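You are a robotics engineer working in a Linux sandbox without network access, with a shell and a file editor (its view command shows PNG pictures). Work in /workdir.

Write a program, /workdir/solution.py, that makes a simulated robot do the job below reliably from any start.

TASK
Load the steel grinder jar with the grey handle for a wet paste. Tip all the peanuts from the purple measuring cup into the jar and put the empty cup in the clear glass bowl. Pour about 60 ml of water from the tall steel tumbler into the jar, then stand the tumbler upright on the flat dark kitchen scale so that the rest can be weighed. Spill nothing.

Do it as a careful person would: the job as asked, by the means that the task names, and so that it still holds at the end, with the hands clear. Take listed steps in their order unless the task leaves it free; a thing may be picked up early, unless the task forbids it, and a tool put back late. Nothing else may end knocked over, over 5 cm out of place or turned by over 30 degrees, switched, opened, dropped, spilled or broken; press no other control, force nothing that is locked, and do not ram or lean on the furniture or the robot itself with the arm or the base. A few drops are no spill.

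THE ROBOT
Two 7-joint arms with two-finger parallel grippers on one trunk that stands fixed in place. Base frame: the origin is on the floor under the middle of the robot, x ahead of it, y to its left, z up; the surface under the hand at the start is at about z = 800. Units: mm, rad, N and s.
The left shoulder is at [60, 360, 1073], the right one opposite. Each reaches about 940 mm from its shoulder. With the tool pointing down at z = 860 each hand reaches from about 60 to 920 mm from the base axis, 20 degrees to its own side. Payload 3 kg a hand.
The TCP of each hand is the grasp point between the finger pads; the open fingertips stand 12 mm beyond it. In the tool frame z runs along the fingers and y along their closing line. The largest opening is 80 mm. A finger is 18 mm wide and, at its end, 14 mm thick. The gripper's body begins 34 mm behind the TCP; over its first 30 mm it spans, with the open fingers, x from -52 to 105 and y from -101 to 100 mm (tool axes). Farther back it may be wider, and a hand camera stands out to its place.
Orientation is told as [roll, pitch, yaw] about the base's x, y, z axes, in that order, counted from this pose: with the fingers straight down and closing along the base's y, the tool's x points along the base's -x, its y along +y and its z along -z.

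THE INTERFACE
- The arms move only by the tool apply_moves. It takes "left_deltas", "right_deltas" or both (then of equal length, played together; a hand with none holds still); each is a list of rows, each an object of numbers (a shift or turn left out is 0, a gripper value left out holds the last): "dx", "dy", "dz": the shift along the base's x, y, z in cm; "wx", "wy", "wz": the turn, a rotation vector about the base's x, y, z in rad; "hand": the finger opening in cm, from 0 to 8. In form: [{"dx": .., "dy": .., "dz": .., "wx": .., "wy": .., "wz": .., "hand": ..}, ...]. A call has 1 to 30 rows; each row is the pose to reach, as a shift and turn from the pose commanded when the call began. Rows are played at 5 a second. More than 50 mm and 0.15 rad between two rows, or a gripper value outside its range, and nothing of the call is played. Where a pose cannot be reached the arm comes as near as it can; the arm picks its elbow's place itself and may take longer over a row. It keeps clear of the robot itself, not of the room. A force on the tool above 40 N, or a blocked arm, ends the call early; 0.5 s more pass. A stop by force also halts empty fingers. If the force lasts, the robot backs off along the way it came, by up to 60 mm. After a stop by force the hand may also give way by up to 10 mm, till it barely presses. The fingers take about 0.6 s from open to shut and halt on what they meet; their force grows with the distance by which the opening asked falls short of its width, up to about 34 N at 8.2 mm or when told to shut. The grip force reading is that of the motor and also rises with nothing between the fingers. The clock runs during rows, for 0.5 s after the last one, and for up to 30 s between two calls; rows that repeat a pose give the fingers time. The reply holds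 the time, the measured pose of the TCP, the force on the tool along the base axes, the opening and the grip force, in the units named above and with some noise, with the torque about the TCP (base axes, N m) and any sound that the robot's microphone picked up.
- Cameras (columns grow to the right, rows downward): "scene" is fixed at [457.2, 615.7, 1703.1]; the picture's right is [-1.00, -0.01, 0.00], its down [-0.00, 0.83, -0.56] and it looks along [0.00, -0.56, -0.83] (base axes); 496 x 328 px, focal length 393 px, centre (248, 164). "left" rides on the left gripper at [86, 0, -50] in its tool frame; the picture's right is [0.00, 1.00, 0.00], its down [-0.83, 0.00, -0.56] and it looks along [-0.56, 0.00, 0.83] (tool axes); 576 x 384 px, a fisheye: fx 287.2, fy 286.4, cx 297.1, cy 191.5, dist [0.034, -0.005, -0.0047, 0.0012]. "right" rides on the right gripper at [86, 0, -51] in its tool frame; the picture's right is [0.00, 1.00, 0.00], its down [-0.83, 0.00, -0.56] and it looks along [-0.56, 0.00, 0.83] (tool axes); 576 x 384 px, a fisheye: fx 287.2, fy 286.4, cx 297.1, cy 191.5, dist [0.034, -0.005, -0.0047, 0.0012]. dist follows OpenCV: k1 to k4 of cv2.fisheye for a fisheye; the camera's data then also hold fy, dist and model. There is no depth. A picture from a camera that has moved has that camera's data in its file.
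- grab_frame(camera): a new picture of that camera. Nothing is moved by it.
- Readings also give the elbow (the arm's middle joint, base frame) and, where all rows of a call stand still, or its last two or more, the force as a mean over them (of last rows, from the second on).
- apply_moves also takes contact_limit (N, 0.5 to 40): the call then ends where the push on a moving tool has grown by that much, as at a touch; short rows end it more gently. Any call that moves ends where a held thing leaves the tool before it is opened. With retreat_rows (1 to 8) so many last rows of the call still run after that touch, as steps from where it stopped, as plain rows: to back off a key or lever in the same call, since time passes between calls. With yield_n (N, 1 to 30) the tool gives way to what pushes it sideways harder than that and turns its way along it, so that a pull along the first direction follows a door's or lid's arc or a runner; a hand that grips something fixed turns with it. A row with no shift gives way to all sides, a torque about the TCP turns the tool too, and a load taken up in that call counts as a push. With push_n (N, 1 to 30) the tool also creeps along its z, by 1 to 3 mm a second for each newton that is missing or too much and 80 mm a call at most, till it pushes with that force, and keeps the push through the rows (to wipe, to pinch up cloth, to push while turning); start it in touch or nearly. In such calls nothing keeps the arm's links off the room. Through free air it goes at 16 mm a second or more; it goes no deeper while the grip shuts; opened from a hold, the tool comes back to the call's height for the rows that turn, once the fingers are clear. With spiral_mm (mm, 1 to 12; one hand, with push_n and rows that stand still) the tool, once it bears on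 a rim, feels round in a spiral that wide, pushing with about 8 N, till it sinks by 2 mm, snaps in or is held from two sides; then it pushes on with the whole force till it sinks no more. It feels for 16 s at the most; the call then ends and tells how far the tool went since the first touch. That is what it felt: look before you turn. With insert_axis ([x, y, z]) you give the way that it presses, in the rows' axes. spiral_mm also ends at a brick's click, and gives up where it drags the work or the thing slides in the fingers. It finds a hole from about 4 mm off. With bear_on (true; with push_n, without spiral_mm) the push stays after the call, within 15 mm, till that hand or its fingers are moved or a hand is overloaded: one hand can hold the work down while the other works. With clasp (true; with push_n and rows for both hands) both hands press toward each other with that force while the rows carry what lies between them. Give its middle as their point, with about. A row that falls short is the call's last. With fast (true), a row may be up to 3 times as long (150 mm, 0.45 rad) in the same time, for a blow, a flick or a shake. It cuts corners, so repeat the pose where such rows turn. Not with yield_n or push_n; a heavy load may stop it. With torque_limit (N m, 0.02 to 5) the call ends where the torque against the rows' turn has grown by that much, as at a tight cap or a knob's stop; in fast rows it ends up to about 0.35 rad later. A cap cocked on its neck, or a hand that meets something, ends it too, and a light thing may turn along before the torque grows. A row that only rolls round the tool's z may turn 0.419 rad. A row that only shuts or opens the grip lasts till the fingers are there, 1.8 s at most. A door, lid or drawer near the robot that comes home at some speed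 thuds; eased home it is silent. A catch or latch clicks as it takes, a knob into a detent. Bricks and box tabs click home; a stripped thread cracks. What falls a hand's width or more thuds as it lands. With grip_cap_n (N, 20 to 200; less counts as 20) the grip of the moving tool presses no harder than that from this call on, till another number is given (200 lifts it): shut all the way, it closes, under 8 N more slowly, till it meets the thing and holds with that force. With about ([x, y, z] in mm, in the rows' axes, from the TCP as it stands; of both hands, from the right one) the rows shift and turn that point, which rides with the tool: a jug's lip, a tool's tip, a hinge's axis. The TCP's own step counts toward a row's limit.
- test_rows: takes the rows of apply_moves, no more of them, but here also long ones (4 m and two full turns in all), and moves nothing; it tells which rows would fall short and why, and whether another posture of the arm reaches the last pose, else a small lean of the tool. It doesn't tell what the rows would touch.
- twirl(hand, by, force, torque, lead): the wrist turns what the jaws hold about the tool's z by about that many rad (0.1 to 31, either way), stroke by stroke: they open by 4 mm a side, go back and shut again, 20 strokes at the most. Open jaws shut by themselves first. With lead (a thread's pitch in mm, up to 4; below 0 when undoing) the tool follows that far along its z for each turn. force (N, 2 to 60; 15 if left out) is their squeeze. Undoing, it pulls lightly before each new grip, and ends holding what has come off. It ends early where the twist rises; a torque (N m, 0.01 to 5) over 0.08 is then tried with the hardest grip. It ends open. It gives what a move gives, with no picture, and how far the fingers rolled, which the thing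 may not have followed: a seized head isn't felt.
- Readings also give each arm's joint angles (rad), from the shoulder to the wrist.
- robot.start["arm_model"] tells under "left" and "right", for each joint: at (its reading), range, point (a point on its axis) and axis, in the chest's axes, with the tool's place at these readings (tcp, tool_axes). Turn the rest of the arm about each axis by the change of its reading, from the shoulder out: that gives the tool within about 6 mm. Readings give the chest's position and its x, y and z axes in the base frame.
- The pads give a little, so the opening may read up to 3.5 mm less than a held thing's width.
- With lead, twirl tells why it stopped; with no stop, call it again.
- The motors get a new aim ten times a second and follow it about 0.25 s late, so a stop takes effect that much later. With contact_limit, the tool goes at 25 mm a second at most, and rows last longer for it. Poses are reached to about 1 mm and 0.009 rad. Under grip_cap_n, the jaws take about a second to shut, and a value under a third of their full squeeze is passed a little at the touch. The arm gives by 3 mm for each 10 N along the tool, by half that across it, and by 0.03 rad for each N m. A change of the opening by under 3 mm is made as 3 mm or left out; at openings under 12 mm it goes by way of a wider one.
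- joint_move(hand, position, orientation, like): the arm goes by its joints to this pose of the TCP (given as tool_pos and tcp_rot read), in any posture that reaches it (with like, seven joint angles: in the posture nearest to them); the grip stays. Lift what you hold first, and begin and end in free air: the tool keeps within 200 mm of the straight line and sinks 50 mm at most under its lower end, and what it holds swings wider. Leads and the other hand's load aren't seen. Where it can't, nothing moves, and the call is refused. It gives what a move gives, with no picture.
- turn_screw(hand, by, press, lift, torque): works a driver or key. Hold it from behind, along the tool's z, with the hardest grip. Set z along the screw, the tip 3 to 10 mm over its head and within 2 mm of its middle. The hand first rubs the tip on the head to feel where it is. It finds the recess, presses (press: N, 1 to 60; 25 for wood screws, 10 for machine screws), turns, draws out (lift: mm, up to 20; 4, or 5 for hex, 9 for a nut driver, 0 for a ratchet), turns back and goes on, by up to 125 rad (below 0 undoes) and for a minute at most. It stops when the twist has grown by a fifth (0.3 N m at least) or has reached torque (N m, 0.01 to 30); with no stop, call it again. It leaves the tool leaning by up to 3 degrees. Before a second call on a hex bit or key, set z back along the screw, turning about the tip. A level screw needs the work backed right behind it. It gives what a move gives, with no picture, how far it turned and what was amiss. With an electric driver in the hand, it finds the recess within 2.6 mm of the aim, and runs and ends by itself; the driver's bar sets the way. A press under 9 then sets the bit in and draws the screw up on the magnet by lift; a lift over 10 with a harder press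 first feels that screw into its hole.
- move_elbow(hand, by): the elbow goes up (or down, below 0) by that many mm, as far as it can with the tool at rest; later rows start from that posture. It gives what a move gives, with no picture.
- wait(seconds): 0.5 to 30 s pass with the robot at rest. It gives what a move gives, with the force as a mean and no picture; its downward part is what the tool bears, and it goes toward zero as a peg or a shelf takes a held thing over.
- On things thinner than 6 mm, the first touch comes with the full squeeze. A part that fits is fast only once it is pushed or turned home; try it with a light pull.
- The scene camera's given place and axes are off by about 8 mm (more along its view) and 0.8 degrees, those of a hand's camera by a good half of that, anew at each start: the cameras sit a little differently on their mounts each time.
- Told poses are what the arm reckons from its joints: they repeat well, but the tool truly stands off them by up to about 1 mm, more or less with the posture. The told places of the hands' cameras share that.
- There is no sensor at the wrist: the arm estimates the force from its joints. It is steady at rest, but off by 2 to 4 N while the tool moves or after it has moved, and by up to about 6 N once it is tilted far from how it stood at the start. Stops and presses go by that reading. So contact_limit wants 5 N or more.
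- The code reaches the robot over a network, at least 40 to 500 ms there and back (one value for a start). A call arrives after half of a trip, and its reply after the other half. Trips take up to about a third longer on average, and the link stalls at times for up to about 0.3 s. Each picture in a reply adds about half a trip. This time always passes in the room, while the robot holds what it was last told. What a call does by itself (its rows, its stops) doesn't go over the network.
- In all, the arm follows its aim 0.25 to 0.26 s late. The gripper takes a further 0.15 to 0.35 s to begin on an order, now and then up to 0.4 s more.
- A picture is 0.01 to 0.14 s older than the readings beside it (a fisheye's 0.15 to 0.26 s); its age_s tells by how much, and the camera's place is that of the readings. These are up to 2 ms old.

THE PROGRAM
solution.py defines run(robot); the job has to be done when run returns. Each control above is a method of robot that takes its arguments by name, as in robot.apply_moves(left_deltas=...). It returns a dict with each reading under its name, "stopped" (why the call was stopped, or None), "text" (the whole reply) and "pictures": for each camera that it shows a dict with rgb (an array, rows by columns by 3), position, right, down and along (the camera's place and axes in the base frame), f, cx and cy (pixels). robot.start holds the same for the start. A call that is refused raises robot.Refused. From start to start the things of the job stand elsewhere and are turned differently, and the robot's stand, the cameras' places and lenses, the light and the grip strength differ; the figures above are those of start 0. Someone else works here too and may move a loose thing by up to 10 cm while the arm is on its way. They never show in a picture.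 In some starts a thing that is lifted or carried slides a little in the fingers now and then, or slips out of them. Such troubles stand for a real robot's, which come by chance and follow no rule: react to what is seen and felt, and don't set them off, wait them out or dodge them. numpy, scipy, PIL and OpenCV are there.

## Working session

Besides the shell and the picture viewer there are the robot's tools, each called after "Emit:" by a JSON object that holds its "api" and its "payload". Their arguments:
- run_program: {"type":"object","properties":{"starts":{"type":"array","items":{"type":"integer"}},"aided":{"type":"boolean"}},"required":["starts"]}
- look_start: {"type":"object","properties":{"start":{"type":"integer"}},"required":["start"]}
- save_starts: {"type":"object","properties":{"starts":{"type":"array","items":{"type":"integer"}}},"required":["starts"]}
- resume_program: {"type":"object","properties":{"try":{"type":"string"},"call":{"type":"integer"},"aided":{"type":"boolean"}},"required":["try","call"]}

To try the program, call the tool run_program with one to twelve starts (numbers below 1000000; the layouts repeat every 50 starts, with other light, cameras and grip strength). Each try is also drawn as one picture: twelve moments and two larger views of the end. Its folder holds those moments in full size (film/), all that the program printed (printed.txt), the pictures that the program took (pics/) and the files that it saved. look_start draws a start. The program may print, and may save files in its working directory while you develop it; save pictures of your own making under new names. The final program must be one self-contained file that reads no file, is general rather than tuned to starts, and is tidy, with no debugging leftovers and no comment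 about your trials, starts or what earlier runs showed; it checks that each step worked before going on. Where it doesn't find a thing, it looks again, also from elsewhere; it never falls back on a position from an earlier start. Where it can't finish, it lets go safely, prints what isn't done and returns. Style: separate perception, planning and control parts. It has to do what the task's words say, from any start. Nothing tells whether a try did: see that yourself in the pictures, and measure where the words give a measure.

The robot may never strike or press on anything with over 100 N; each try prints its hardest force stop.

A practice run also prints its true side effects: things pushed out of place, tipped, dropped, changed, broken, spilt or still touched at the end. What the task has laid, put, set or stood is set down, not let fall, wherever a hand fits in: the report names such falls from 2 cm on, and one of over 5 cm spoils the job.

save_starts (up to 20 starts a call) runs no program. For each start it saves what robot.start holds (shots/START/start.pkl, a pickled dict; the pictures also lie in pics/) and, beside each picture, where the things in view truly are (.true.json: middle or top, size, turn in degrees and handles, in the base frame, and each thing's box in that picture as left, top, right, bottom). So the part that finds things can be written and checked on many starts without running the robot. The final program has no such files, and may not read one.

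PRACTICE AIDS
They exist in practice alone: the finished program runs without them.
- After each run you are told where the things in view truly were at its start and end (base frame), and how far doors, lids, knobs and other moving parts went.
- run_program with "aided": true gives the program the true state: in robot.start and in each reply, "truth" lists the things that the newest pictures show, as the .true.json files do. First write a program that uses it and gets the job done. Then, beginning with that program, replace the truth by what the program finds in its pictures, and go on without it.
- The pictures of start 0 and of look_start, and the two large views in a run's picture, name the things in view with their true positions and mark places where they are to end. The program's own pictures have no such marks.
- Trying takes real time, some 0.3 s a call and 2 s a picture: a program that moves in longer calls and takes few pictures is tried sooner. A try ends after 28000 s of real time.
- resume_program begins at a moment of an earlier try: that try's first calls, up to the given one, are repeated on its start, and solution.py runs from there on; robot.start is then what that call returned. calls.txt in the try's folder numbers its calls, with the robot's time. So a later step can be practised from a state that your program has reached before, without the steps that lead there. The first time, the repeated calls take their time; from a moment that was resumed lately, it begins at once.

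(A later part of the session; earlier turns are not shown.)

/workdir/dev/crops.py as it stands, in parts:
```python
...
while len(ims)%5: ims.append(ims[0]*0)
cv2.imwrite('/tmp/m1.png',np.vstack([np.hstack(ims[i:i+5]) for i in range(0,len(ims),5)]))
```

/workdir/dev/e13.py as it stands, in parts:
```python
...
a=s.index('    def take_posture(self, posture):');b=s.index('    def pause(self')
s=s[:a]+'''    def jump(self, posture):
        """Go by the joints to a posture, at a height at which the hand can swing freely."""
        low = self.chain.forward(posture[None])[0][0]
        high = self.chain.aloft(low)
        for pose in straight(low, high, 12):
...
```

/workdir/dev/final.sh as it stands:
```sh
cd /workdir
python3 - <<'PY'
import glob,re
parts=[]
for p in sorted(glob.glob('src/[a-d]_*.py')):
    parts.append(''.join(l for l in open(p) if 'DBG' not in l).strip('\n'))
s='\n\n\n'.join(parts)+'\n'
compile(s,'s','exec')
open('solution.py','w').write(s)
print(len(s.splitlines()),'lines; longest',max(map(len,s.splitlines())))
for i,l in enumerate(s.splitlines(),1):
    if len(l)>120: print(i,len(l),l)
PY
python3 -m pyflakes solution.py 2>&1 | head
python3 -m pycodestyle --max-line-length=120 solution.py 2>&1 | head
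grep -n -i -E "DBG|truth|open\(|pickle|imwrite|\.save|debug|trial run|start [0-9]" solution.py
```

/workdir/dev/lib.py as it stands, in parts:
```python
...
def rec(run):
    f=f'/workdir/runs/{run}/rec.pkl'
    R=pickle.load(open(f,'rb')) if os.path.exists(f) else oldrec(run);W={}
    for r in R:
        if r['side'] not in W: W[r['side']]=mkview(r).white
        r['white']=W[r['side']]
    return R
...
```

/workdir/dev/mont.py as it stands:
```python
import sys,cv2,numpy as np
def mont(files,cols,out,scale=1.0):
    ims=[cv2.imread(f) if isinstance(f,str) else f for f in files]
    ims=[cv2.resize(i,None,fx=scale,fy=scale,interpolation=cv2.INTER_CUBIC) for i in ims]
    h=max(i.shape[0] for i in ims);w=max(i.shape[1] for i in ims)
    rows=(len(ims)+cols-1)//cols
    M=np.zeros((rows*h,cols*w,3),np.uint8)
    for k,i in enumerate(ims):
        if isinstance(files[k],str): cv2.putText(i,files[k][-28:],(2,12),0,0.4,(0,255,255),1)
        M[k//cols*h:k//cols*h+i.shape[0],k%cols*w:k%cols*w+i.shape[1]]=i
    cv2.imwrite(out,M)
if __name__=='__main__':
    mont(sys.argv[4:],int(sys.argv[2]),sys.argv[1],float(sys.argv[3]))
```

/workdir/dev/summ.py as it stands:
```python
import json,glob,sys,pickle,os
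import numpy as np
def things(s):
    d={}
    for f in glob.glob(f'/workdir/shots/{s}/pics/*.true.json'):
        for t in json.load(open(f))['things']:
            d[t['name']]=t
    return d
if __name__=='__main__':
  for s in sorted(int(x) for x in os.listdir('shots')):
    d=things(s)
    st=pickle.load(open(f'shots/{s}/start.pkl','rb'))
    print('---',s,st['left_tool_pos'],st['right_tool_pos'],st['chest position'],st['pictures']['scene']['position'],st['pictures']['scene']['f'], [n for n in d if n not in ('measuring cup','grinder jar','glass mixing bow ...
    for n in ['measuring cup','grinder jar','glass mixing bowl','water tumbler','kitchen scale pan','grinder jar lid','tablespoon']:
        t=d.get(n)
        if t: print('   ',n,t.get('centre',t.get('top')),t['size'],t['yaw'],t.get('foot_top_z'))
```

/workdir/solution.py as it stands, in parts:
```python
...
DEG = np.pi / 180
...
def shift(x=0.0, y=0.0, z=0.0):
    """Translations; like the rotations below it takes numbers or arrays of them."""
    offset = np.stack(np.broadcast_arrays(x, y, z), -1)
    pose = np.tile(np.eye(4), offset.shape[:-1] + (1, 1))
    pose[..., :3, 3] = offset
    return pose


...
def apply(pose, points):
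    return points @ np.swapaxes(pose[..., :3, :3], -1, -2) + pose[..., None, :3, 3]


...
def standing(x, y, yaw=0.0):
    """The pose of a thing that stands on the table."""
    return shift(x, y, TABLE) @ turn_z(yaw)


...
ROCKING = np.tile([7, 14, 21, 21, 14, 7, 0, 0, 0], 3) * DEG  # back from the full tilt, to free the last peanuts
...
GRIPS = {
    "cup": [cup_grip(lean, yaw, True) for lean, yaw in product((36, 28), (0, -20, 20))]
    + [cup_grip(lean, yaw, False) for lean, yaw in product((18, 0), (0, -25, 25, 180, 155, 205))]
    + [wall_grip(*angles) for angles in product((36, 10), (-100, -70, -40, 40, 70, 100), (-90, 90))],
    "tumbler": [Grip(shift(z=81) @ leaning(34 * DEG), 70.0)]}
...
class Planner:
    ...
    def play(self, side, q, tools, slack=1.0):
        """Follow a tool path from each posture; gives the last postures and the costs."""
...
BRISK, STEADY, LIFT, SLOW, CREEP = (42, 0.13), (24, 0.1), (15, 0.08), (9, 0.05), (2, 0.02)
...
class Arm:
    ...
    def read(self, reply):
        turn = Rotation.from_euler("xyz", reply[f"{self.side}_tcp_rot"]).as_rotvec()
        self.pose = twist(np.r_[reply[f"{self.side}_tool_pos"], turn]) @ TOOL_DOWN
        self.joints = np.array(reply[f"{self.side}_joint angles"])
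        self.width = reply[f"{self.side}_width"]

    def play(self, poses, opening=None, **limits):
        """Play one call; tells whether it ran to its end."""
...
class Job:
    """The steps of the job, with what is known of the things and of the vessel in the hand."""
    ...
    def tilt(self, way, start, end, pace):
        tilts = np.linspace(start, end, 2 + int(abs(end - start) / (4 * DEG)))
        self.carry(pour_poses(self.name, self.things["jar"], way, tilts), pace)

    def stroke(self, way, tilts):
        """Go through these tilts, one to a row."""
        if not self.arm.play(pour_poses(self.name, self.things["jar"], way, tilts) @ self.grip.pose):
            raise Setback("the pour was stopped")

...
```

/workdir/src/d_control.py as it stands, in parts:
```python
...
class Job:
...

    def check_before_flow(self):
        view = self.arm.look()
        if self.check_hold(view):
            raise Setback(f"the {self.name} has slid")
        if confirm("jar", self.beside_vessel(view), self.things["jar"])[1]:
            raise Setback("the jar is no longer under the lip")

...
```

```bash
cd /workdir && cat dev/after.py; cat dev/t52.py; cat dev/x_debug.py; cat dev/y_cuponly.py; cat dev/build.sh; for r in 027_start201 028_start217 041_start210; do echo == $r; cat runs/$r/printed.txt | head -40; ls runs/$r; done
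```

```text
"the cup and the fingers after each peanut pour"
from lib import *
ims=[]
for d in sorted(sum((glob.glob(f'/workdir/runs/{a}*') for a in sys.argv[1:]),[])):
    for r in [r for r in rec(d.split('/')[-1]) if r['tag']=='pour_peanuts'][-1:]:
        im=cv2.resize((255*(np.asarray(r['picture']['rgb'])[214:384,160:430,::-1]/255.)**.75).astype(np.uint8),(190,120),interpolation=cv2.INTER_AREA)
        cv2.putText(im,d.split('/')[-1],(2,12),0,.4,(0,255,255),1);ims.append(im)
while len(ims)%6: ims.append(ims[0]*0)
cv2.imwrite('/tmp/m2.png',np.vstack([np.hstack(ims[i:i+6]) for i in range(0,len(ims),6)]))
import glob,re,sys,numpy as np
rows=[]
for d in sorted(sum((glob.glob(f'/workdir/runs/{a}*') for a in sys.argv[1:]),[])):
    try: L=open(d+'/log.txt').read().split('\n')
    except: continue
    rel=[];w=[]
    for l in L:
        m=re.search(r"held_pose \['cup'\].*rel <(\S+) (\S+) (\S+) yaw (\S+) tilt (\S+)>",l)
        if m: rel.append(np.array(m.groups(),float))
        m=re.search(r"tilt<pour_peanuts .* w (\S+)",l)
        if m: w.append(float(m.group(1)))
        m=re.search(r"Grip L\S+ lean(\d+)",l)
        if m: lean=int(m.group(1))
        m=re.search(r"peanuts_show \[\] (\w+) \((\d*)",l)
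        if m and len(rel)>2:
            rows.append((d[-12:].split('/')[-1],m.group(1)=='True',lean,min(w),max(w)-min(w),abs(rel[-1][3]-rel[-2][3]),abs(rel[-1][4]),m.group(2)));break
for lean in (36,28):
    for t in (True,False):
        R=np.array([r[3:7] for r in rows if r[1]==t and r[2]==lean]).reshape(-1,4)
        if len(R): print(lean,t,len(R),'median wmin,dw,dyaw,tilt',np.median(R,0).round(1))
for lo,hi in((0,.01),(.01,.5),(.5,9)):
    R=[r[1] for r in rows if lo<=r[4]<hi];print('dw',lo,hi,sum(R),len(R))
for lo,hi in((0,.5),(.5,1.5),(1.5,99)):
    R=[r[1] for r in rows if lo<=r[5]<hi];print('dyaw',lo,hi,sum(R),len(R))
print([(r[0],r[2],r[3],round(r[4],1),round(float(r[5]),1),float(r[6]),r[7]) for r in rows if r[1]])
import collections
print(collections.Counter((r[0][:3],r[1]) for r in rows))


# ---------------------------------------------------------------- practice-only recording
import pickle,sys,time,traceback
np.set_printoptions(precision=2,suppress=True,linewidth=220)
REC=[];TR={};LOG=open('log.txt','w');NOW=[0]
def log(*a): print('%6.1f'%NOW[0],*a,file=LOG,flush=True)
def fmt(x):
    if isinstance(x,np.ndarray) and x.shape==(4,4): return '<%.1f %.1f %.1f yaw %.1f tilt %.1f>'%(*x[:3,3],heading(x)/DEG,np.arccos(np.clip(x[2,2],-1,1))/DEG*(1 if x[2,0]<=0 else -1))
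    if isinstance(x,(tuple,list)): return '('+', '.join(map(fmt,x))+')'
    if isinstance(x,(float,np.floating)): return '%.2f'%x
    if isinstance(x,Grip): return 'Grip L%.0f lean%.0f'%(-x.pose[0,3],np.arccos(-x.pose[2,2])/DEG)
    if isinstance(x,Pick): return 'Pick %s %.1f %s %s %s'%(x.side,x.cost,fmt(x.vessel),fmt(x.grip),x.posture)
    if isinstance(x,Route): return 'Route %.1f %s %s'%(x.cost,fmt(x.way if x.way.ndim==2 else np.r_[x.way[:3]/DEG,x.way[9:].mean()]),x.posture)
    return str(x)
def traced(f,n):
    def g(*a,**k):
        top=sys._getframe(1).f_code.co_name not in('rehearse','best_pick','measure_water')
        if top: DBG.clear()
        r=f(*a,**k)
        if top: log(n,[x for x in a if isinstance(x,str)],fmt(r),fmt(DBG),'rel '+fmt(np.linalg.inv(a[2])@r) if n=='held_pose' and r is not None else '')
        return r
    return g
for n in('locate','confirm','held_pose','measure_water','peanuts_show','cup_shows_in','calibrate'): globals()[n]=traced(globals()[n],n)
for n in('best_pick','route'): setattr(Planner,n,traced(getattr(Planner,n),n))
class Spy:
    def __init__(s,r): s.r=r;s.start=r.start;s.Refused=r.Refused
    def __getattr__(s,n):
        def call(**k):
            rep=getattr(s.r,n)(**k);NOW[0]=rep.get('time_s',NOW[0])
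            f=sys._getframe(1);a=f.f_locals.get('self');names=[]
            while f and f.f_code.co_name not in('work','advance','run'): names.append(f.f_code.co_name);f=f.f_back
            if n=='grab_frame':
                TR.update({t['name']:t for t in rep.get('truth',[])})
                REC.append(dict(tag='s' if names[1]=='survey' else names[1],side=a.side,picture=rep['pictures'][a.side],tool=a.pose,width=a.width,truth=dict(TR),mount=a.mount,things=dict(JOB[0].things),grip=JOB[0].grip and JOB[0].grip.pose,name=JOB[0].name))
                log('PIC',len(REC)-1,names[1:],*[(t['centre'],t['yaw'],t['tilt']) for t in rep.get('truth',[]) if JOB[0].name in t['name'].split()])
            elif n!='wait':
                d=a.side
                log(' ','<'.join(x for x in names if x not in('play','move','carry','<genexpr>')),d[0],rep[d+'_tool_pos'],'w',rep[d+'_width'],'g',rep[d+'_gripper_force'],'F',rep[d+'_contact_force'],'q',np.array(rep[d+'_joint angles']),rep['stopped'] or '',*[l[:300] for l in rep['text'].split('\n') if 'reach' in l or 'sound' in l or 'heard' in l])
            return rep
        return call
JOB=[];_init=Job.__init__
def init(s,r): _init(s,r);JOB.append(s)
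Job.__init__=init
_run=run
def run(robot):
    t0=time.time()
    try: _run(Spy(robot))
    finally:
        pickle.dump(REC,open('rec.pkl','wb'));log('real',time.time()-t0)
INS=[]
def inspect(job,raw,scale=False):
    job.change_to('left');a=job.arm
    P=[shift(650,y,TABLE+300)@turn_z(-90*DEG)@leaning(34*DEG) for y in (270,30,-170)]
    a.take_posture(a.chain.solve(P[0][None])[0][0])
    if scale: P.append(shift(*np.maximum(job.things['scale'][:2,3]-[75,0],[330,0]),TABLE+200)@turn_z(-90*DEG)@leaning(34*DEG))
    for p in P:
        a.move([p],BRISK);a.read(raw.wait(seconds=0.7));INS.append(dict(picture=raw.grab_frame(camera='left')['pictures']['left'],tool=a.pose,width=a.width,mount=a.mount))
        pickle.dump(INS,open('ins.pkl','wb'))
_survey=Job.survey
def survey(self):
    _survey(self)
    if not INS: inspect(self,self.arm.robot.r)
Job.survey=survey
_finish=Job.finish
def finish(self):
    _finish(self)
    try: inspect(self,self.arm.robot.r,True);self.arm.take_posture(self.arm.chain.rest)
    except Exception as e: log('inspect failed',e)
Job.finish=finish
_pick=Job.pick_up
def pick_up(self):
    if self.name=='tumbler': raise Failure('cup only')
    _pick(self)
Job.pick_up=pick_up
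cd /workdir; cat src/[a-d]_*.py dev/x_debug.py > solution.py; python3 -m pyflakes solution.py 2>/dev/null | head; python3 -c "compile(open('/workdir/solution.py').read(),'s','exec')"
== 027_start201
Trying anew: it found no way there; nothing moved.
Trying anew: there are still peanuts in the cup.
Poured 60 ml of water.
The job is done.
calls.txt
film
film.png
ins.pkl
log.txt
pics
printed.txt
rec.pkl
solution.py
== 028_start217
Trying anew: there are still peanuts in the cup.
Poured 57 ml of water.
The job is done.
calls.txt
film
film.png
ins.pkl
log.txt
pics
printed.txt
rec.pkl
solution.py
== 041_start210
Trying anew: there are still peanuts in the cup.
Stopping: cup only.
Not done: pouring the water into the jar; standing the tumbler on the scale.
calls.txt
film
film.png
ins.pkl
log.txt
pics
printed.txt
rec.pkl
solution.py
```

```bash
cd /workdir/dev && cat lib.py; cat > t60.py <<'E'
from lib import *
rows=[]
for d in ('027_start201','028_start217','041_start210'):
    ims=[]
    for r in [r for r in rec(d) if r['tag'] in('pour_peanuts','check_before_flow') and r['name']=='cup'][:4]:
        im=cv2.resize((255*(np.asarray(r['picture']['rgb'])[184:384,160:430,::-1]/255.)**.75).astype(np.uint8),(405,300),interpolation=cv2.INTER_CUBIC)
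        cv2.putText(im,d+' '+r['tag'],(2,12),0,.4,(0,255,255),1);ims.append(im)
    rows.append(np.hstack(ims))
cv2.imwrite('/tmp/m1.png',np.vstack(rows))
E
python3 t60.py; for r in 027_start201 028_start217 041_start210; do grep -E "^ *[0-9.]+ (route|best_pick|held_pose \['cup)" ../runs/$r/log.txt | cut -c1-220 | head -12; echo; done
```

```text
import sys,pickle,time,glob,json,os
sys.path.insert(0,'/workdir/dev')
os.environ['OMP_NUM_THREADS']='1';os.environ['OPENBLAS_NUM_THREADS']='1'
for f in sorted(glob.glob('/workdir/src/[a-d]_*.py')): exec(compile(open(f).read(),f,'exec'))
np.set_printoptions(precision=2,suppress=True,linewidth=200)
import summ
from mont import mont
def truth_things(d):
    T={}
    if 'measuring cup' in d: t=d['measuring cup'];T['cup']=standing(*t['centre'][:2],(t['yaw']+180)*DEG)@shift(35.7)
    if 'grinder jar' in d: t=d['grinder jar'];T['jar']=standing(*t['centre'][:2],(t['yaw']+180)*DEG)@shift(-23)
    if 'glass mixing bowl' in d: T['bowl']=standing(*d['glass mixing bowl']['centre'][:2])
    if 'water tumbler' in d: T['tumbler']=standing(*d['water tumbler']['centre'][:2])
    if 'kitchen scale pan' in d: t=d['kitchen scale pan'];T['scale']=standing(*t['top'][:2],(t['yaw']+90)*DEG)@shift(-18)
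    return T
def layout(s): return truth_things(summ.things(s))
def mkchains(s=0):
    st=pickle.load(open(f'/workdir/shots/{s}/start.pkl','rb'))
    return {k:Chain(v,shift(0,0,1073)) for k,v in st['arm_model'].items()}
def oldrec(run):
    "snaps.pkl of the early runs as records"
    out=[];TR={}
    for t,c,r in pickle.load(open(f'/workdir/runs/{run}/snaps.pkl','rb')):
        if c=='scene': continue
        p=r['pictures'][c];TR.update({x['name']:x for x in r['truth']})
        st=pickle.load(open('/workdir/shots/0/start.pkl','rb'))
        def cp(p): return twist(np.r_[p['position'],Rotation.from_matrix(np.transpose([p[k] for k in('right','down','along')])).as_rotvec()])
        tool0=twist(np.r_[st[c+'_tool_pos'],Rotation.from_euler('xyz',st[c+'_tcp_rot']).as_rotvec()])@TOOL_DOWN
        w=80 if t in('s','pre','at') else (70.5 if '007' in run else 35)
        out.append(dict(tag=t,side=c,picture=p,tool=cp(p)@np.linalg.inv(cp(st['pictures'][c]))@tool0,width=w,truth=dict(TR)))
    return out
def rec(run):
    f=f'/workdir/runs/{run}/rec.pkl'
    R=pickle.load(open(f,'rb')) if os.path.exists(f) else oldrec(run);W={}
    for r in R:
        if r['side'] not in W: W[r['side']]=mkview(r).white
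        r['white']=W[r['side']]
    return R
def allruns(lo='016'):
    return sorted(d.split('/')[-1] for d in glob.glob('/workdir/runs/0*') if os.path.exists(d+'/rec.pkl') and d.split('/')[-1]>lo)
def mkview(r,m=np.zeros(6)): return View(r['picture'],r['tool'],r['width'],m,r.get('white'))
def mounts(run,R,redo=False):
    f=f'/tmp/mount_{run}.pkl'
    if redo or not os.path.exists(f):
        M={}
        for side in('left','right'):
            V=[mkview(r) for r in R if r['side']==side and (r['tag']=='s' or ('start0' in run and run<'009' and r['tag'] in('pre',)))][:4]
            if V: M[side]=calibrate(V,np.zeros(6))
        pickle.dump(M,open(f,'wb'))
    return pickle.load(open(f,'rb'))
  65.2 best_pick ['cup'] (Pick right 0.5 <390.9 43.2 800.0 yaw 80.8 tilt 0.0> Grip L-0 lean28 [ 0.78 -0.02  0.06  2.44  0.79  0.55  1.57], False) () 
  99.4 best_pick ['cup'] (Pick right 0.5 <390.9 43.2 800.0 yaw 80.8 tilt 0.0> Grip L-0 lean28 [ 0.78 -0.02  0.06  2.44  0.79  0.55  1.57], False) () 
 152.1 route ['right'] Route 3.9 [ 255.   20. -100.    5.] [ 0.41  0.7   0.28  1.48 -0.5   0.54 -2.62] () 
 176.2 held_pose ['cup'] <703.6 111.8 939.7 yaw 4.3 tilt 1.2> ((0.57, 0.87)) rel <-0.5 -0.3 -0.9 yaw -0.4 tilt 1.1>
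 185.7 held_pose ['cup'] <741.8 148.6 902.0 yaw -110.2 tilt 51.9> ((0.56, 0.83)) rel <-1.1 -0.2 -2.1 yaw 2.7 tilt 3.2>
 204.7 held_pose ['cup'] <703.4 113.5 917.3 yaw 4.5 tilt 2.2> ((0.57, 0.83)) rel <-0.5 0.2 -1.0 yaw -0.7 tilt 2.0>
 207.8 route ['right'] Route 2.3 [ 255.   20. -100.    5.] [ 0.47  0.7   0.22  1.48 -0.43  0.53 -2.65] () 
 218.3 held_pose ['cup'] <703.6 113.1 939.3 yaw 4.5 tilt 2.2> ((0.57, 0.83)) rel <-0.4 -0.1 -0.9 yaw -0.7 tilt 2.0>
 228.0 held_pose ['cup'] <742.8 148.3 902.4 yaw -111.5 tilt 52.9> ((0.56, 0.85)) rel <-1.7 -0.1 -2.1 yaw 2.3 tilt 4.8>
 248.5 held_pose ['cup'] <704.0 114.0 919.4 yaw 1.5 tilt -2.3> ((0.57, 0.83)) rel <0.7 0.2 1.2 yaw -3.2 tilt -2.3>
 249.8 route ['right'] Route 1.0 <353.6 -206.6 817.1 yaw -138.3 tilt 18.8> [ 0.87 -0.21 -0.3   2.53 -0.22  1.34 -0.35] () 
 257.5 held_pose ['cup'] <354.9 -205.2 940.0 yaw -139.2 tilt 1.0> ((0.54, 0.81)) rel <-1.8 -0.2 -0.2 yaw -0.9 tilt 1.3>

  65.9 best_pick ['cup'] (Pick left 0.3 <469.3 28.3 800.0 yaw 49.1 tilt 0.0> Grip L-0 lean36 [ 0.94  0.13 -0.09  2.2  -0.73  1.04 -0.98], False) () 
 111.6 route ['left'] Route 1.4 [105.   0. 100.   0.] [ 0.38  0.24  0.12  2.23 -0.93  0.07 -2.19] () 
 125.0 held_pose ['cup'] <580.9 10.6 940.2 yaw -25.1 tilt 0.4> ((0.52, 0.89)) rel <-0.8 0.1 -0.3 yaw -0.2 tilt -0.6>
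 135.0 held_pose ['cup'] <623.1 -24.2 901.3 yaw 96.5 tilt 48.6> ((0.53, 0.86)) rel <0.7 -0.6 -0.3 yaw -0.2 tilt -1.5>
 154.6 held_pose ['cup'] <583.7 9.3 918.8 yaw -25.1 tilt -0.5> ((0.52, 0.80)) rel <-0.5 0.5 -0.4 yaw -0.2 tilt -1.1>
 158.1 route ['left'] Route 1.3 [105.   0. 100.   0.] [ 0.37  0.25  0.12  2.22 -0.92  0.07 -2.19] () 
 170.4 held_pose ['cup'] <583.7 9.3 940.9 yaw -25.3 tilt -0.5> ((0.52, 0.80)) rel <-0.6 0.6 -0.1 yaw -0.4 tilt -1.0>
 180.3 held_pose ['cup'] <623.1 -23.5 900.9 yaw 95.0 tilt 47.5> ((0.54, 0.79)) rel <1.2 -0.5 -0.3 yaw -1.1 tilt -3.3>
 199.8 held_pose ['cup'] <583.6 9.9 918.5 yaw -25.2 tilt -0.7> ((0.52, 0.82)) rel <-0.8 0.5 -0.1 yaw -0.4 tilt -0.8>
 201.4 route ['left'] Route 1.5 <371.9 -400.0 820.3 yaw -90.0 tilt 25.9> [ 0.53  0.97  0.85  1.4  -0.68  0.49 -3.27] () 
 208.3 held_pose ['cup'] <372.3 -397.8 939.3 yaw -90.7 tilt 0.7> ((0.52, 0.80)) rel <-1.8 0.3 -1.0 yaw -0.6 tilt -0.6>
 212.7 held_pose ['cup'] <371.9 -401.4 865.2 yaw -88.0 tilt 25.2> ((0.52, 0.80)) rel <-0.8 0.1 -1.3 yaw 2.2 tilt -1.0>

  73.1 best_pick ['cup'] (Pick right 0.5 <358.8 28.7 800.0 yaw -107.5 tilt 0.0> Grip L-0 lean0 [ 0.92 -0.03 -0.    2.39 -0.    0.78 -3.05], True) () 
 132.9 route ['right'] Route 2.5 <358.5 28.5 800.0 yaw 73.2 tilt 0.0> [ 0.82 -0.03  0.1   2.39  0.    0.78  0.07] () 
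 185.6 best_pick ['cup'] (Pick left 0.4 <358.5 28.5 800.0 yaw 73.2 tilt 0.0> Grip L-0 lean36 [ 1.07  0.07 -0.05  2.24 -0.47  1.31 -0.61], False) () 
 246.8 route ['left'] Route 0.8 [120.   0.   0.   0.] [ 0.65  0.69 -0.24  1.32 -0.2   1.67 -0.59] () 
 263.9 held_pose ['cup'] <642.3 133.4 940.1 yaw 113.7 tilt -0.7> ((0.49, 0.84)) rel <-0.3 -1.2 -0.6 yaw -5.9 tilt -1.2>
 269.4 held_pose ['cup'] <643.9 127.5 901.9 yaw 122.3 tilt 49.4> ((0.50, 0.83)) rel <1.1 -0.4 -0.1 yaw 2.8 tilt -1.0>
 289.1 held_pose ['cup'] <639.4 133.0 919.0 yaw 121.1 tilt 1.2> ((0.50, 0.90)) rel <-0.1 0.5 0.2 yaw 1.2 tilt 0.9>
 292.8 route ['left'] Route 2.8 [120.     0.     0.     6.07] [ 0.63  0.7  -0.23  1.3  -0.14  1.7  -0.52] () 
 305.8 held_pose ['cup'] <639.7 133.3 941.0 yaw 119.3 tilt -0.7> ((0.49, 0.88)) rel <0.2 0.3 0.2 yaw -0.3 tilt -0.6>
 311.4 held_pose ['cup'] <644.1 130.0 900.9 yaw 124.8 tilt 46.5> ((0.49, 0.80)) rel <2.7 -1.7 1.1 yaw 5.1 tilt -4.2>
 331.1 held_pose ['cup'] <640.9 133.1 919.6 yaw 123.4 tilt 0.5> ((0.49, 0.78)) rel <-1.0 -0.0 1.0 yaw 3.4 tilt 0.3>
 332.7 route ['left'] Route 0.8 <370.3 -210.9 819.4 yaw 60.3 tilt 20.6> [ 1.12  0.65  0.1   1.37 -0.44  1.54 -0.77] () 
```

View /tmp/m1.png

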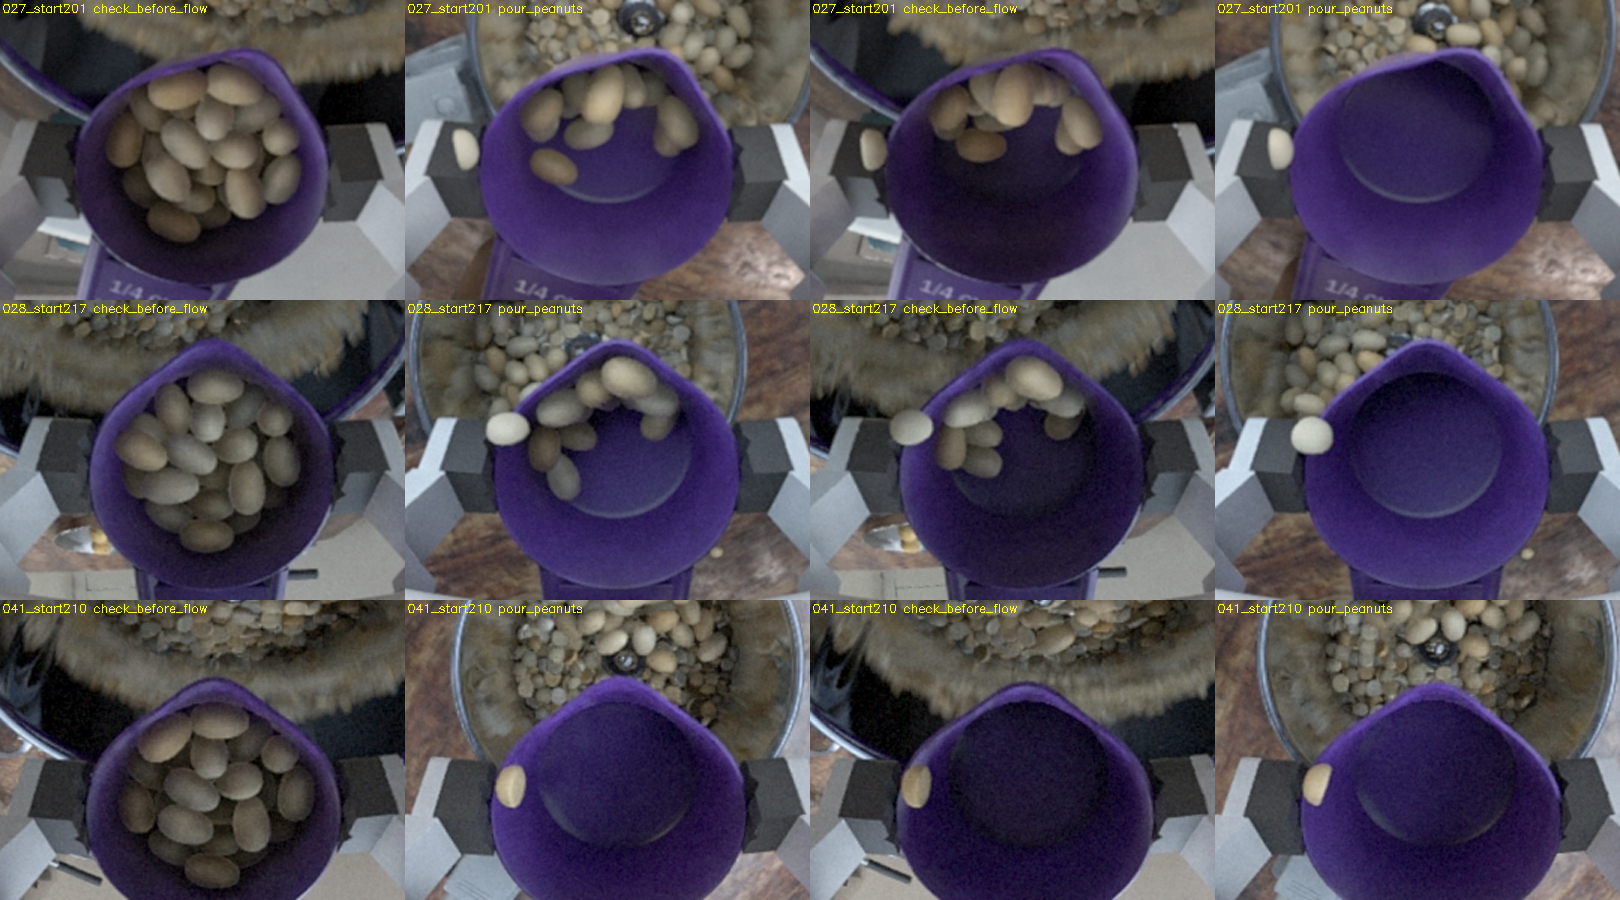

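```bash
cd /workdir/dev && cat > t61.py <<'E'
from lib import *
rows=[]
for d in ('027_start201','028_start217','041_start210'):
    ims=[];R=rec(d)
    k=[i for i,r in enumerate(R) if r['tag']=='pour_peanuts'][-1]
    sel=[r for r in R[k+1:] if r['side']==R[k]['side']][1:5]
    for r in sel:
        im=cv2.resize((255*(np.asarray(r['picture']['rgb'])[124:384,120:470,::-1]/255.)**.75).astype(np.uint8),(350,260),interpolation=cv2.INTER_CUBIC)
        cv2.putText(im,d+' '+r['tag'],(2,12),0,.4,(0,255,255),1);ims.append(im)
    while len(ims)<4: ims.append(ims[0]*0)
    rows.append(np.hstack(ims))
cv2.imwrite('/tmp/m1.png',np.vstack(rows))
E
python3 t61.py; cat y_step.py; for r in 027_start201 028_start217 041_start210; do grep -n grab ../runs/$r/calls.txt | cut -c1-70 | sed -n 12,24p | tr '\n' ';'; echo; done
```

```text
def run(robot):
    np.set_printoptions(precision=1,suppress=True,linewidth=200)
    job=Job(robot);a=job.arm=job.arms['left'];a.mount=np.array([-0.9041029247415029, -1.9781620949122278, 4.276517387025155, 0.0013682264789757184, -0.00022778670317610995, 0.004267500669819494])
    job.grip=GRIPS['cup'][0];job.things={'jar':standing(626.9,158.3)};way=np.r_[120*DEG,0,0,[3]*13]
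    job.tilt(way,0,0,LIFT);last=held_pose('cup',a.look(),job.vessel)
    for opening in (54.5,0,54.5,0,53,0,55.5,0,55.5):
        a.set_opening(opening);f=robot.wait(seconds=1)['left_gripper_force']
        job.tilt(way,0,50*DEG,LIFT);job.tilt(way,50*DEG,120*DEG,SLOW);w=a.width;job.stroke(way,120*DEG-ROCKING);job.tilt(way,120*DEG,0,STEADY)
        v=a.look();p=held_pose('cup',v,last)
        m,t=difference(np.eye(4),np.linalg.inv(last@shift(z=33))@p@shift(z=33));last=p
        print(opening,f,w,a.width,m,t/DEG,peanuts_show(v,p),flush=True)
    raise RuntimeError('probe only')
52:52 176.3 s grab_frame;56:56 185.8 s grab_frame;62:62 204.7 s grab_frame;67:67 218.3 s grab_frame;71:71 228.0 s grab_frame;78:78 248.6 s grab_frame;82:82 257.6 s grab_frame;85:85 261.5 s grab_frame;91:91 270.7 s grab_frame;98:98 289.7 s grab_frame;101:101 293.0 s grab_frame;108:108 310.1 s grab_frame;110:110 311.7 s grab_frame;
48:48 125.2 s grab_frame;52:52 135.2 s grab_frame;58:58 154.8 s grab_frame;63:63 170.6 s grab_frame;67:67 180.5 s grab_frame;73:73 200.0 s grab_frame;77:77 208.4 s grab_frame;80:80 212.9 s grab_frame;86:86 222.7 s grab_frame;93:93 243.9 s grab_frame;96:96 247.6 s grab_frame;103:103 264.9 s grab_frame;105:105 266.7 s grab_frame;
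51:51 173.1 s grab_frame;54:54 176.9 s grab_frame;66:66 231.7 s grab_frame;69:69 235.5 s grab_frame;77:77 264.1 s grab_frame;80:80 269.8 s grab_frame;85:85 289.2 s grab_frame;90:90 306.0 s grab_frame;93:93 311.6 s grab_frame;98:98 331.2 s grab_frame;102:102 339.6 s grab_frame;105:105 344.0 s grab_frame;111:111 353.8 s grab_frame;
```

View /tmp/m1.png

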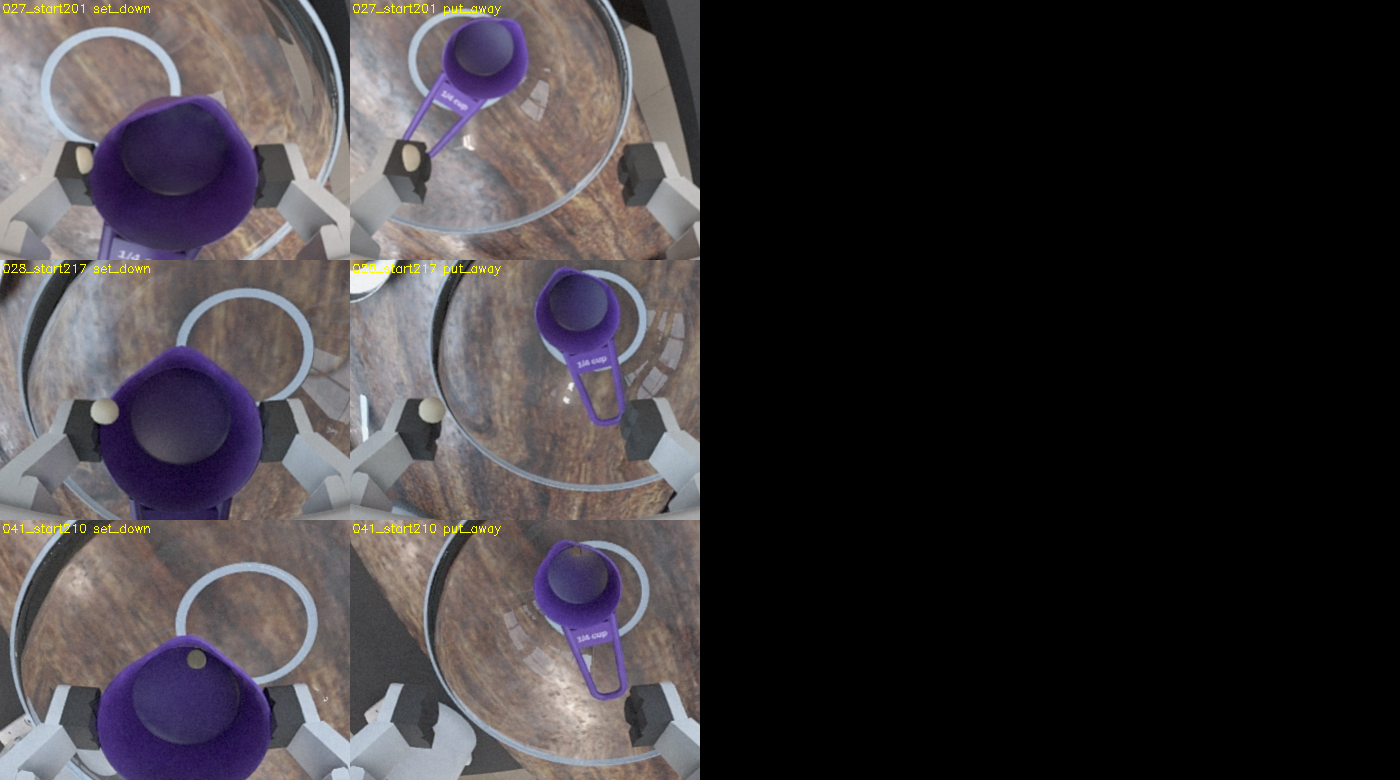

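```bash
cd /workdir && python3 - <<'E'
import pickle,numpy as np
for d,n in (('028_start217',0),('027_start201',0)):
    R=pickle.load(open(f'runs/{d}/rec.pkl','rb'))
    r=[r for r in R if r['tag']=='pour_peanuts'][-1]
    print(d,r['side'],list(r['mount']),r['things']['jar'][:2,3],np.round(r['grip'],2).tolist())
E
cat > dev/y_free.py <<'E'



def run(robot):
    job=Job(robot);a=job.arm=job.arms['left']
    job.grip=GRIPS['cup'][0];job.things={'jar':standing(617.3,22.2)};way=np.r_[105*DEG,0,100*DEG,[0]*13]
    v=job.vessel;job.things['jar']=standing(*apply(v,np.array([[28.5*np.cos(30*DEG),28.5*np.sin(30*DEG),35.]]))[0,:2]);print(job.things['jar'][:2,3])
    ims=[]
    def snap(t):
        robot.wait(seconds=0.6)
        im=np.ascontiguousarray(np.asarray(robot.grab_frame(camera='left')['pictures']['left']['rgb'])[184:384,160:430,::-1])
        cv2.putText(im,t,(2,12),0,.45,(0,255,255),1);ims.append(im)
        L=ims+[im*0]*(-len(ims)%5);cv2.imwrite('probe.png',np.vstack([np.hstack(L[i:i+5]) for i in range(0,len(L),5)]))
    snap('start')
    job.tilt(way,0,50*DEG,LIFT);job.tilt(way,50*DEG,120*DEG,SLOW);snap('120')
    job.stroke(way,120*DEG-ROCKING);snap('rock21')
    P=a.aim
    for amp in (8,20):
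        a.play([shift(z=z)@P for z in [amp,0]*5+[0]]);snap('z%d'%amp)
    a.play([shift(z=z)@P for z in [25,25,0,0]*3+[0]]);snap('z25 slow')
    side=P[:3,1]
    a.play([shift(*(side*z))@P for z in [7,-7]*5+[0,0]]);snap('side')
    job.stroke(way,120*DEG-np.tile([8,16,24,32,40,48,48,40,32,24,16,8,0,0],2)*DEG);snap('rock48')
    a.play([shift(z=z)@P for z in [45,0]*4+[0]]);snap('z45')
    raise RuntimeError('probe only')
E
sh dev/final.sh 2>/dev/null; cat dev/y_free.py >> solution.py
```

```text
028_start217 left [np.float64(-0.457922222297435), np.float64(5.462246182912546), np.float64(-3.0063535743120804), np.float64(0.0003185443282268758), np.float64(-0.004000848382911694), np.float64(-0.0005649263279262436)] [612.50492275  11.5813722 ] [[0.81, 0.0, 0.59, 0.0], [0.0, -1.0, 0.0, 0.0], [0.59, 0.0, -0.81, 33.0], [0.0, 0.0, 0.0, 1.0]]
027_start201 right [np.float64(0.8503830305689203), np.float64(4.468501599317575), np.float64(2.301180073182136), np.float64(-0.009363858240113383), np.float64(0.0033178442280654813), np.float64(-0.012251570609245114)] [732.26932844 110.97239302] [[0.81, 0.3, 0.5, -0.32], [0.3, -0.95, 0.09, 2.16], [0.5, 0.08, -0.86, 35.11], [0.0, 0.0, 0.0, 1.0]]
1598 lines; longest 120
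python3.13: No module named pyflakes
python3.13: No module named pycodestyle
```

Emit:
{"api": "resume_program", "payload": {"try": "028_start217", "call": 73, "aided": true}}

```text
start 217: the program crashed; ended at 256 s after 28 calls; force stops 0; side effects: measuring cup is still touched; picture: runs/042_start217/film.png
truly, at the start (base frame, mm): measuring cup middle [447.0, 2.0, 817.0], turned -131.0 degrees; grinder jar middle [633.0, 11.0, 856.0], turned 177.0 degrees; glass mixing bowl middle [341.0, -402.0, 844.0], turned -32.0 degrees; water tumbler middle [430.0, 136.0, 848.0], turned 49.0 degrees; kitchen scale pan top [378.0, 300.0, 818.0], turned -90.0 degrees; pulse button middle [740.0, 431.0, 874.0], slid to -0.0 (shut 0.0, open 4.0); drive coupler middle [840.0, 470.0, 954.0], turned to -0.0 degrees (shut 0.0, open 360.0); lid latch middle [706.0, 7.0, 904.0], slid to 0.0 (shut 0.0, open 9.0); grinder jar lid middle [595.0, 335.0, 823.0], turned -90.0 degrees; tablespoon middle [621.0, -195.0, 809.0], turned -101.0 degrees; coconut slice middle [629.0, -139.0, 811.0], turned -102.0 degrees; coconut slice middle [624.0, -128.0, 806.0], turned -101.0 degrees; coconut slice middle [640.0, -139.0, 808.0], turned -101.0 degrees; speed dial middle [735.0, 485.0, 868.0], turned to 0.0 degrees (shut 0.0, open 135.0); jar spindle middle [610.0, 12.0, 831.0], turned to -0.0 degrees (shut 0.0, open 360.0)
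truly, at the end (base frame, mm): measuring cup middle [607.0, 32.0, 970.0], turned 106.0 degrees; grinder jar middle [633.0, 11.0, 856.0], turned 177.0 degrees; glass mixing bowl middle [341.0, -402.0, 844.0], turned -32.0 degrees; water tumbler middle [430.0, 136.0, 848.0], turned 49.0 degrees; kitchen scale pan top [378.0, 300.0, 818.0], turned -90.0 degrees; lid latch middle [706.0, 7.0, 904.0], slid to 0.0 (shut 0.0, open 9.0); coconut slice middle [624.0, -128.0, 806.0], turned -101.0 degrees; coconut slice middle [629.0, -139.0, 811.0], turned -102.0 degrees; coconut slice middle [640.0, -139.0, 808.0], turned -101.0 degrees; tablespoon middle [621.0, -195.0, 809.0], turned -101.0 degrees; salt bowl middle [878.0, -5.0, 811.0], turned -90.0 degrees; chilli powder bowl middle [895.0, 90.0, 811.0], turned -90.0 degrees; cumin bowl middle [875.0, 185.0, 811.0], turned -90.0 degrees; chana dal bowl middle [900.0, -100.0, 813.0], turned -90.0 degrees; kitchen scale middle [360.0, 300.0, 809.0], turned -90.0 degrees; teaspoon middle [975.0, 30.0, 807.0], turned -86.0 degrees
truly, parts that move: pulse button slides from 0 (shut) to 4 (open) mm: -0 at the start, -0 to -0 on the way, -0 at the end; drive coupler turns from 0 (shut) to 360 (open) degrees: -0 at the start, -0 to -0 on the way, -0 at the end; lid latch slides from 0 (shut) to 9 (open) mm: 0 at the start, 0 to 0 on the way, 0 at the end; speed dial turns from 0 (shut) to 135 (open) degrees: 0 at the start, 0 to 0 on the way, 0 at the end; jar spindle turns from 0 (shut) to 360 (open) degrees: -0 at the start, -0 to -0 on the way, 0 at the end
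[612.38536593  11.61453129]
Traceback (most recent call last):
  File "solution.py", line 1623, in run
    raise RuntimeError('probe only')
RuntimeError: probe only
```

View /workdir/runs/042_start217/probe.png

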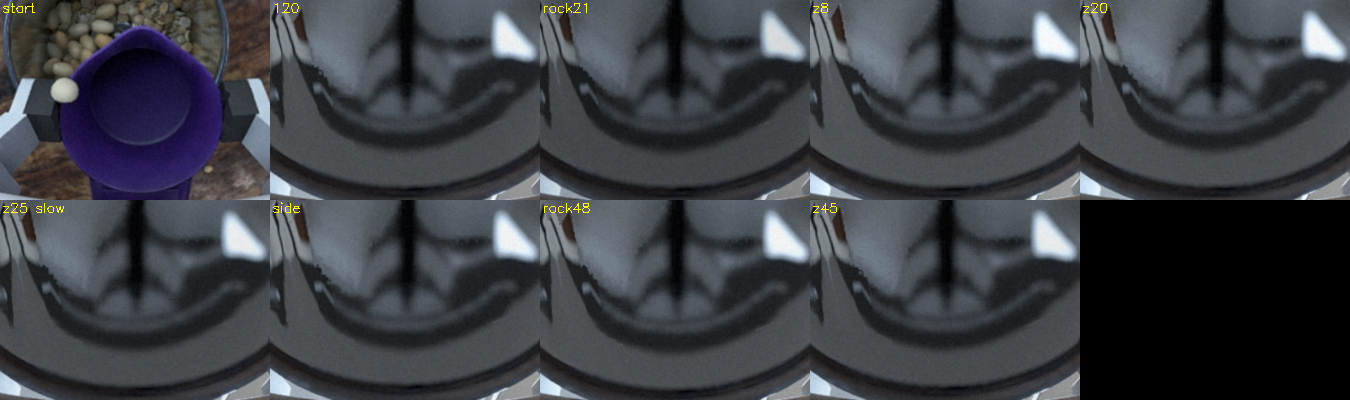

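```bash
cd /workdir && python3 - <<'E'
s=open('dev/y_free.py').read()
s=s.replace("        robot.wait(seconds=0.6)\n","        if t!='start': job.tilt(way,120*DEG,50*DEG,SLOW)\n        robot.wait(seconds=0.6)\n")
s=s.replace("    snap('start')\n","        if t!='start': job.tilt(way,50*DEG,120*DEG,SLOW)\n    snap('start')\n")
s=s.replace("print(job.things['jar'][:2,3])","pass").replace("raise RuntimeError('probe only')","raise SystemExit(1)")
open('dev/y_free.py','w').write(s)
E
sh dev/final.sh >/dev/null 2>&1; cat dev/y_free.py >> solution.py
```

```text
(no output)
```

Emit:
{"api": "resume_program", "payload": {"try": "028_start217", "call": 73, "aided": true}}

```text
start 217: the program crashed; ended at 360 s after 44 calls; force stops 0; side effects: measuring cup is still touched; picture: runs/043_start217/film.png
truly, at the start (base frame, mm): measuring cup middle [447.0, 2.0, 817.0], turned -131.0 degrees; grinder jar middle [633.0, 11.0, 856.0], turned 177.0 degrees; glass mixing bowl middle [341.0, -402.0, 844.0], turned -32.0 degrees; water tumbler middle [430.0, 136.0, 848.0], turned 49.0 degrees; kitchen scale pan top [378.0, 300.0, 818.0], turned -90.0 degrees; pulse button middle [740.0, 431.0, 874.0], slid to -0.0 (shut 0.0, open 4.0); drive coupler middle [840.0, 470.0, 954.0], turned to -0.0 degrees (shut 0.0, open 360.0); lid latch middle [706.0, 7.0, 904.0], slid to 0.0 (shut 0.0, open 9.0); grinder jar lid middle [595.0, 335.0, 823.0], turned -90.0 degrees; tablespoon middle [621.0, -195.0, 809.0], turned -101.0 degrees; coconut slice middle [629.0, -139.0, 811.0], turned -102.0 degrees; coconut slice middle [624.0, -128.0, 806.0], turned -101.0 degrees; coconut slice middle [640.0, -139.0, 808.0], turned -101.0 degrees; speed dial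 middle [735.0, 485.0, 868.0], turned to 0.0 degrees (shut 0.0, open 135.0); jar spindle middle [610.0, 12.0, 831.0], turned to -0.0 degrees (shut 0.0, open 360.0)
truly, at the end (base frame, mm): measuring cup middle [607.0, 31.0, 970.0], turned 105.0 degrees; grinder jar middle [633.0, 11.0, 856.0], turned 177.0 degrees; glass mixing bowl middle [341.0, -402.0, 844.0], turned -32.0 degrees; water tumbler middle [430.0, 136.0, 848.0], turned 49.0 degrees; kitchen scale pan top [378.0, 300.0, 818.0], turned -90.0 degrees; jar spindle middle [610.0, 12.0, 831.0], turned to -0.0 degrees (shut 0.0, open 360.0); lid latch middle [706.0, 7.0, 904.0], slid to 0.0 (shut 0.0, open 9.0); coconut slice middle [624.0, -128.0, 806.0], turned -101.0 degrees; coconut slice middle [629.0, -139.0, 811.0], turned -102.0 degrees; coconut slice middle [640.0, -139.0, 808.0], turned -101.0 degrees; tablespoon middle [621.0, -195.0, 809.0], turned -101.0 degrees; salt bowl middle [878.0, -5.0, 811.0], turned -90.0 degrees; chilli powder bowl middle [895.0, 90.0, 811.0], turned -90.0 degrees; cumin bowl middle [875.0, 185.0, 811.0], turned -90.0 degrees; chana dal bowl middle [900.0, -100.0, 813.0], turned -90.0 degrees; kitchen scale middle [360.0, 300.0, 809.0], turned -90.0 degrees
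truly, parts that move: pulse button slides from 0 (shut) to 4 (open) mm: -0 at the start, -0 to -0 on the way, -0 at the end; drive coupler turns from 0 (shut) to 360 (open) degrees: -0 at the start, -0 to -0 on the way, -0 at the end; lid latch slides from 0 (shut) to 9 (open) mm: 0 at the start, 0 to 0 on the way, 0 at the end; speed dial turns from 0 (shut) to 135 (open) degrees: 0 at the start, 0 to 0 on the way, 0 at the end; jar spindle turns from 0 (shut) to 360 (open) degrees: -0 at the start, -0 to -0 on the way, -0 at the end
```

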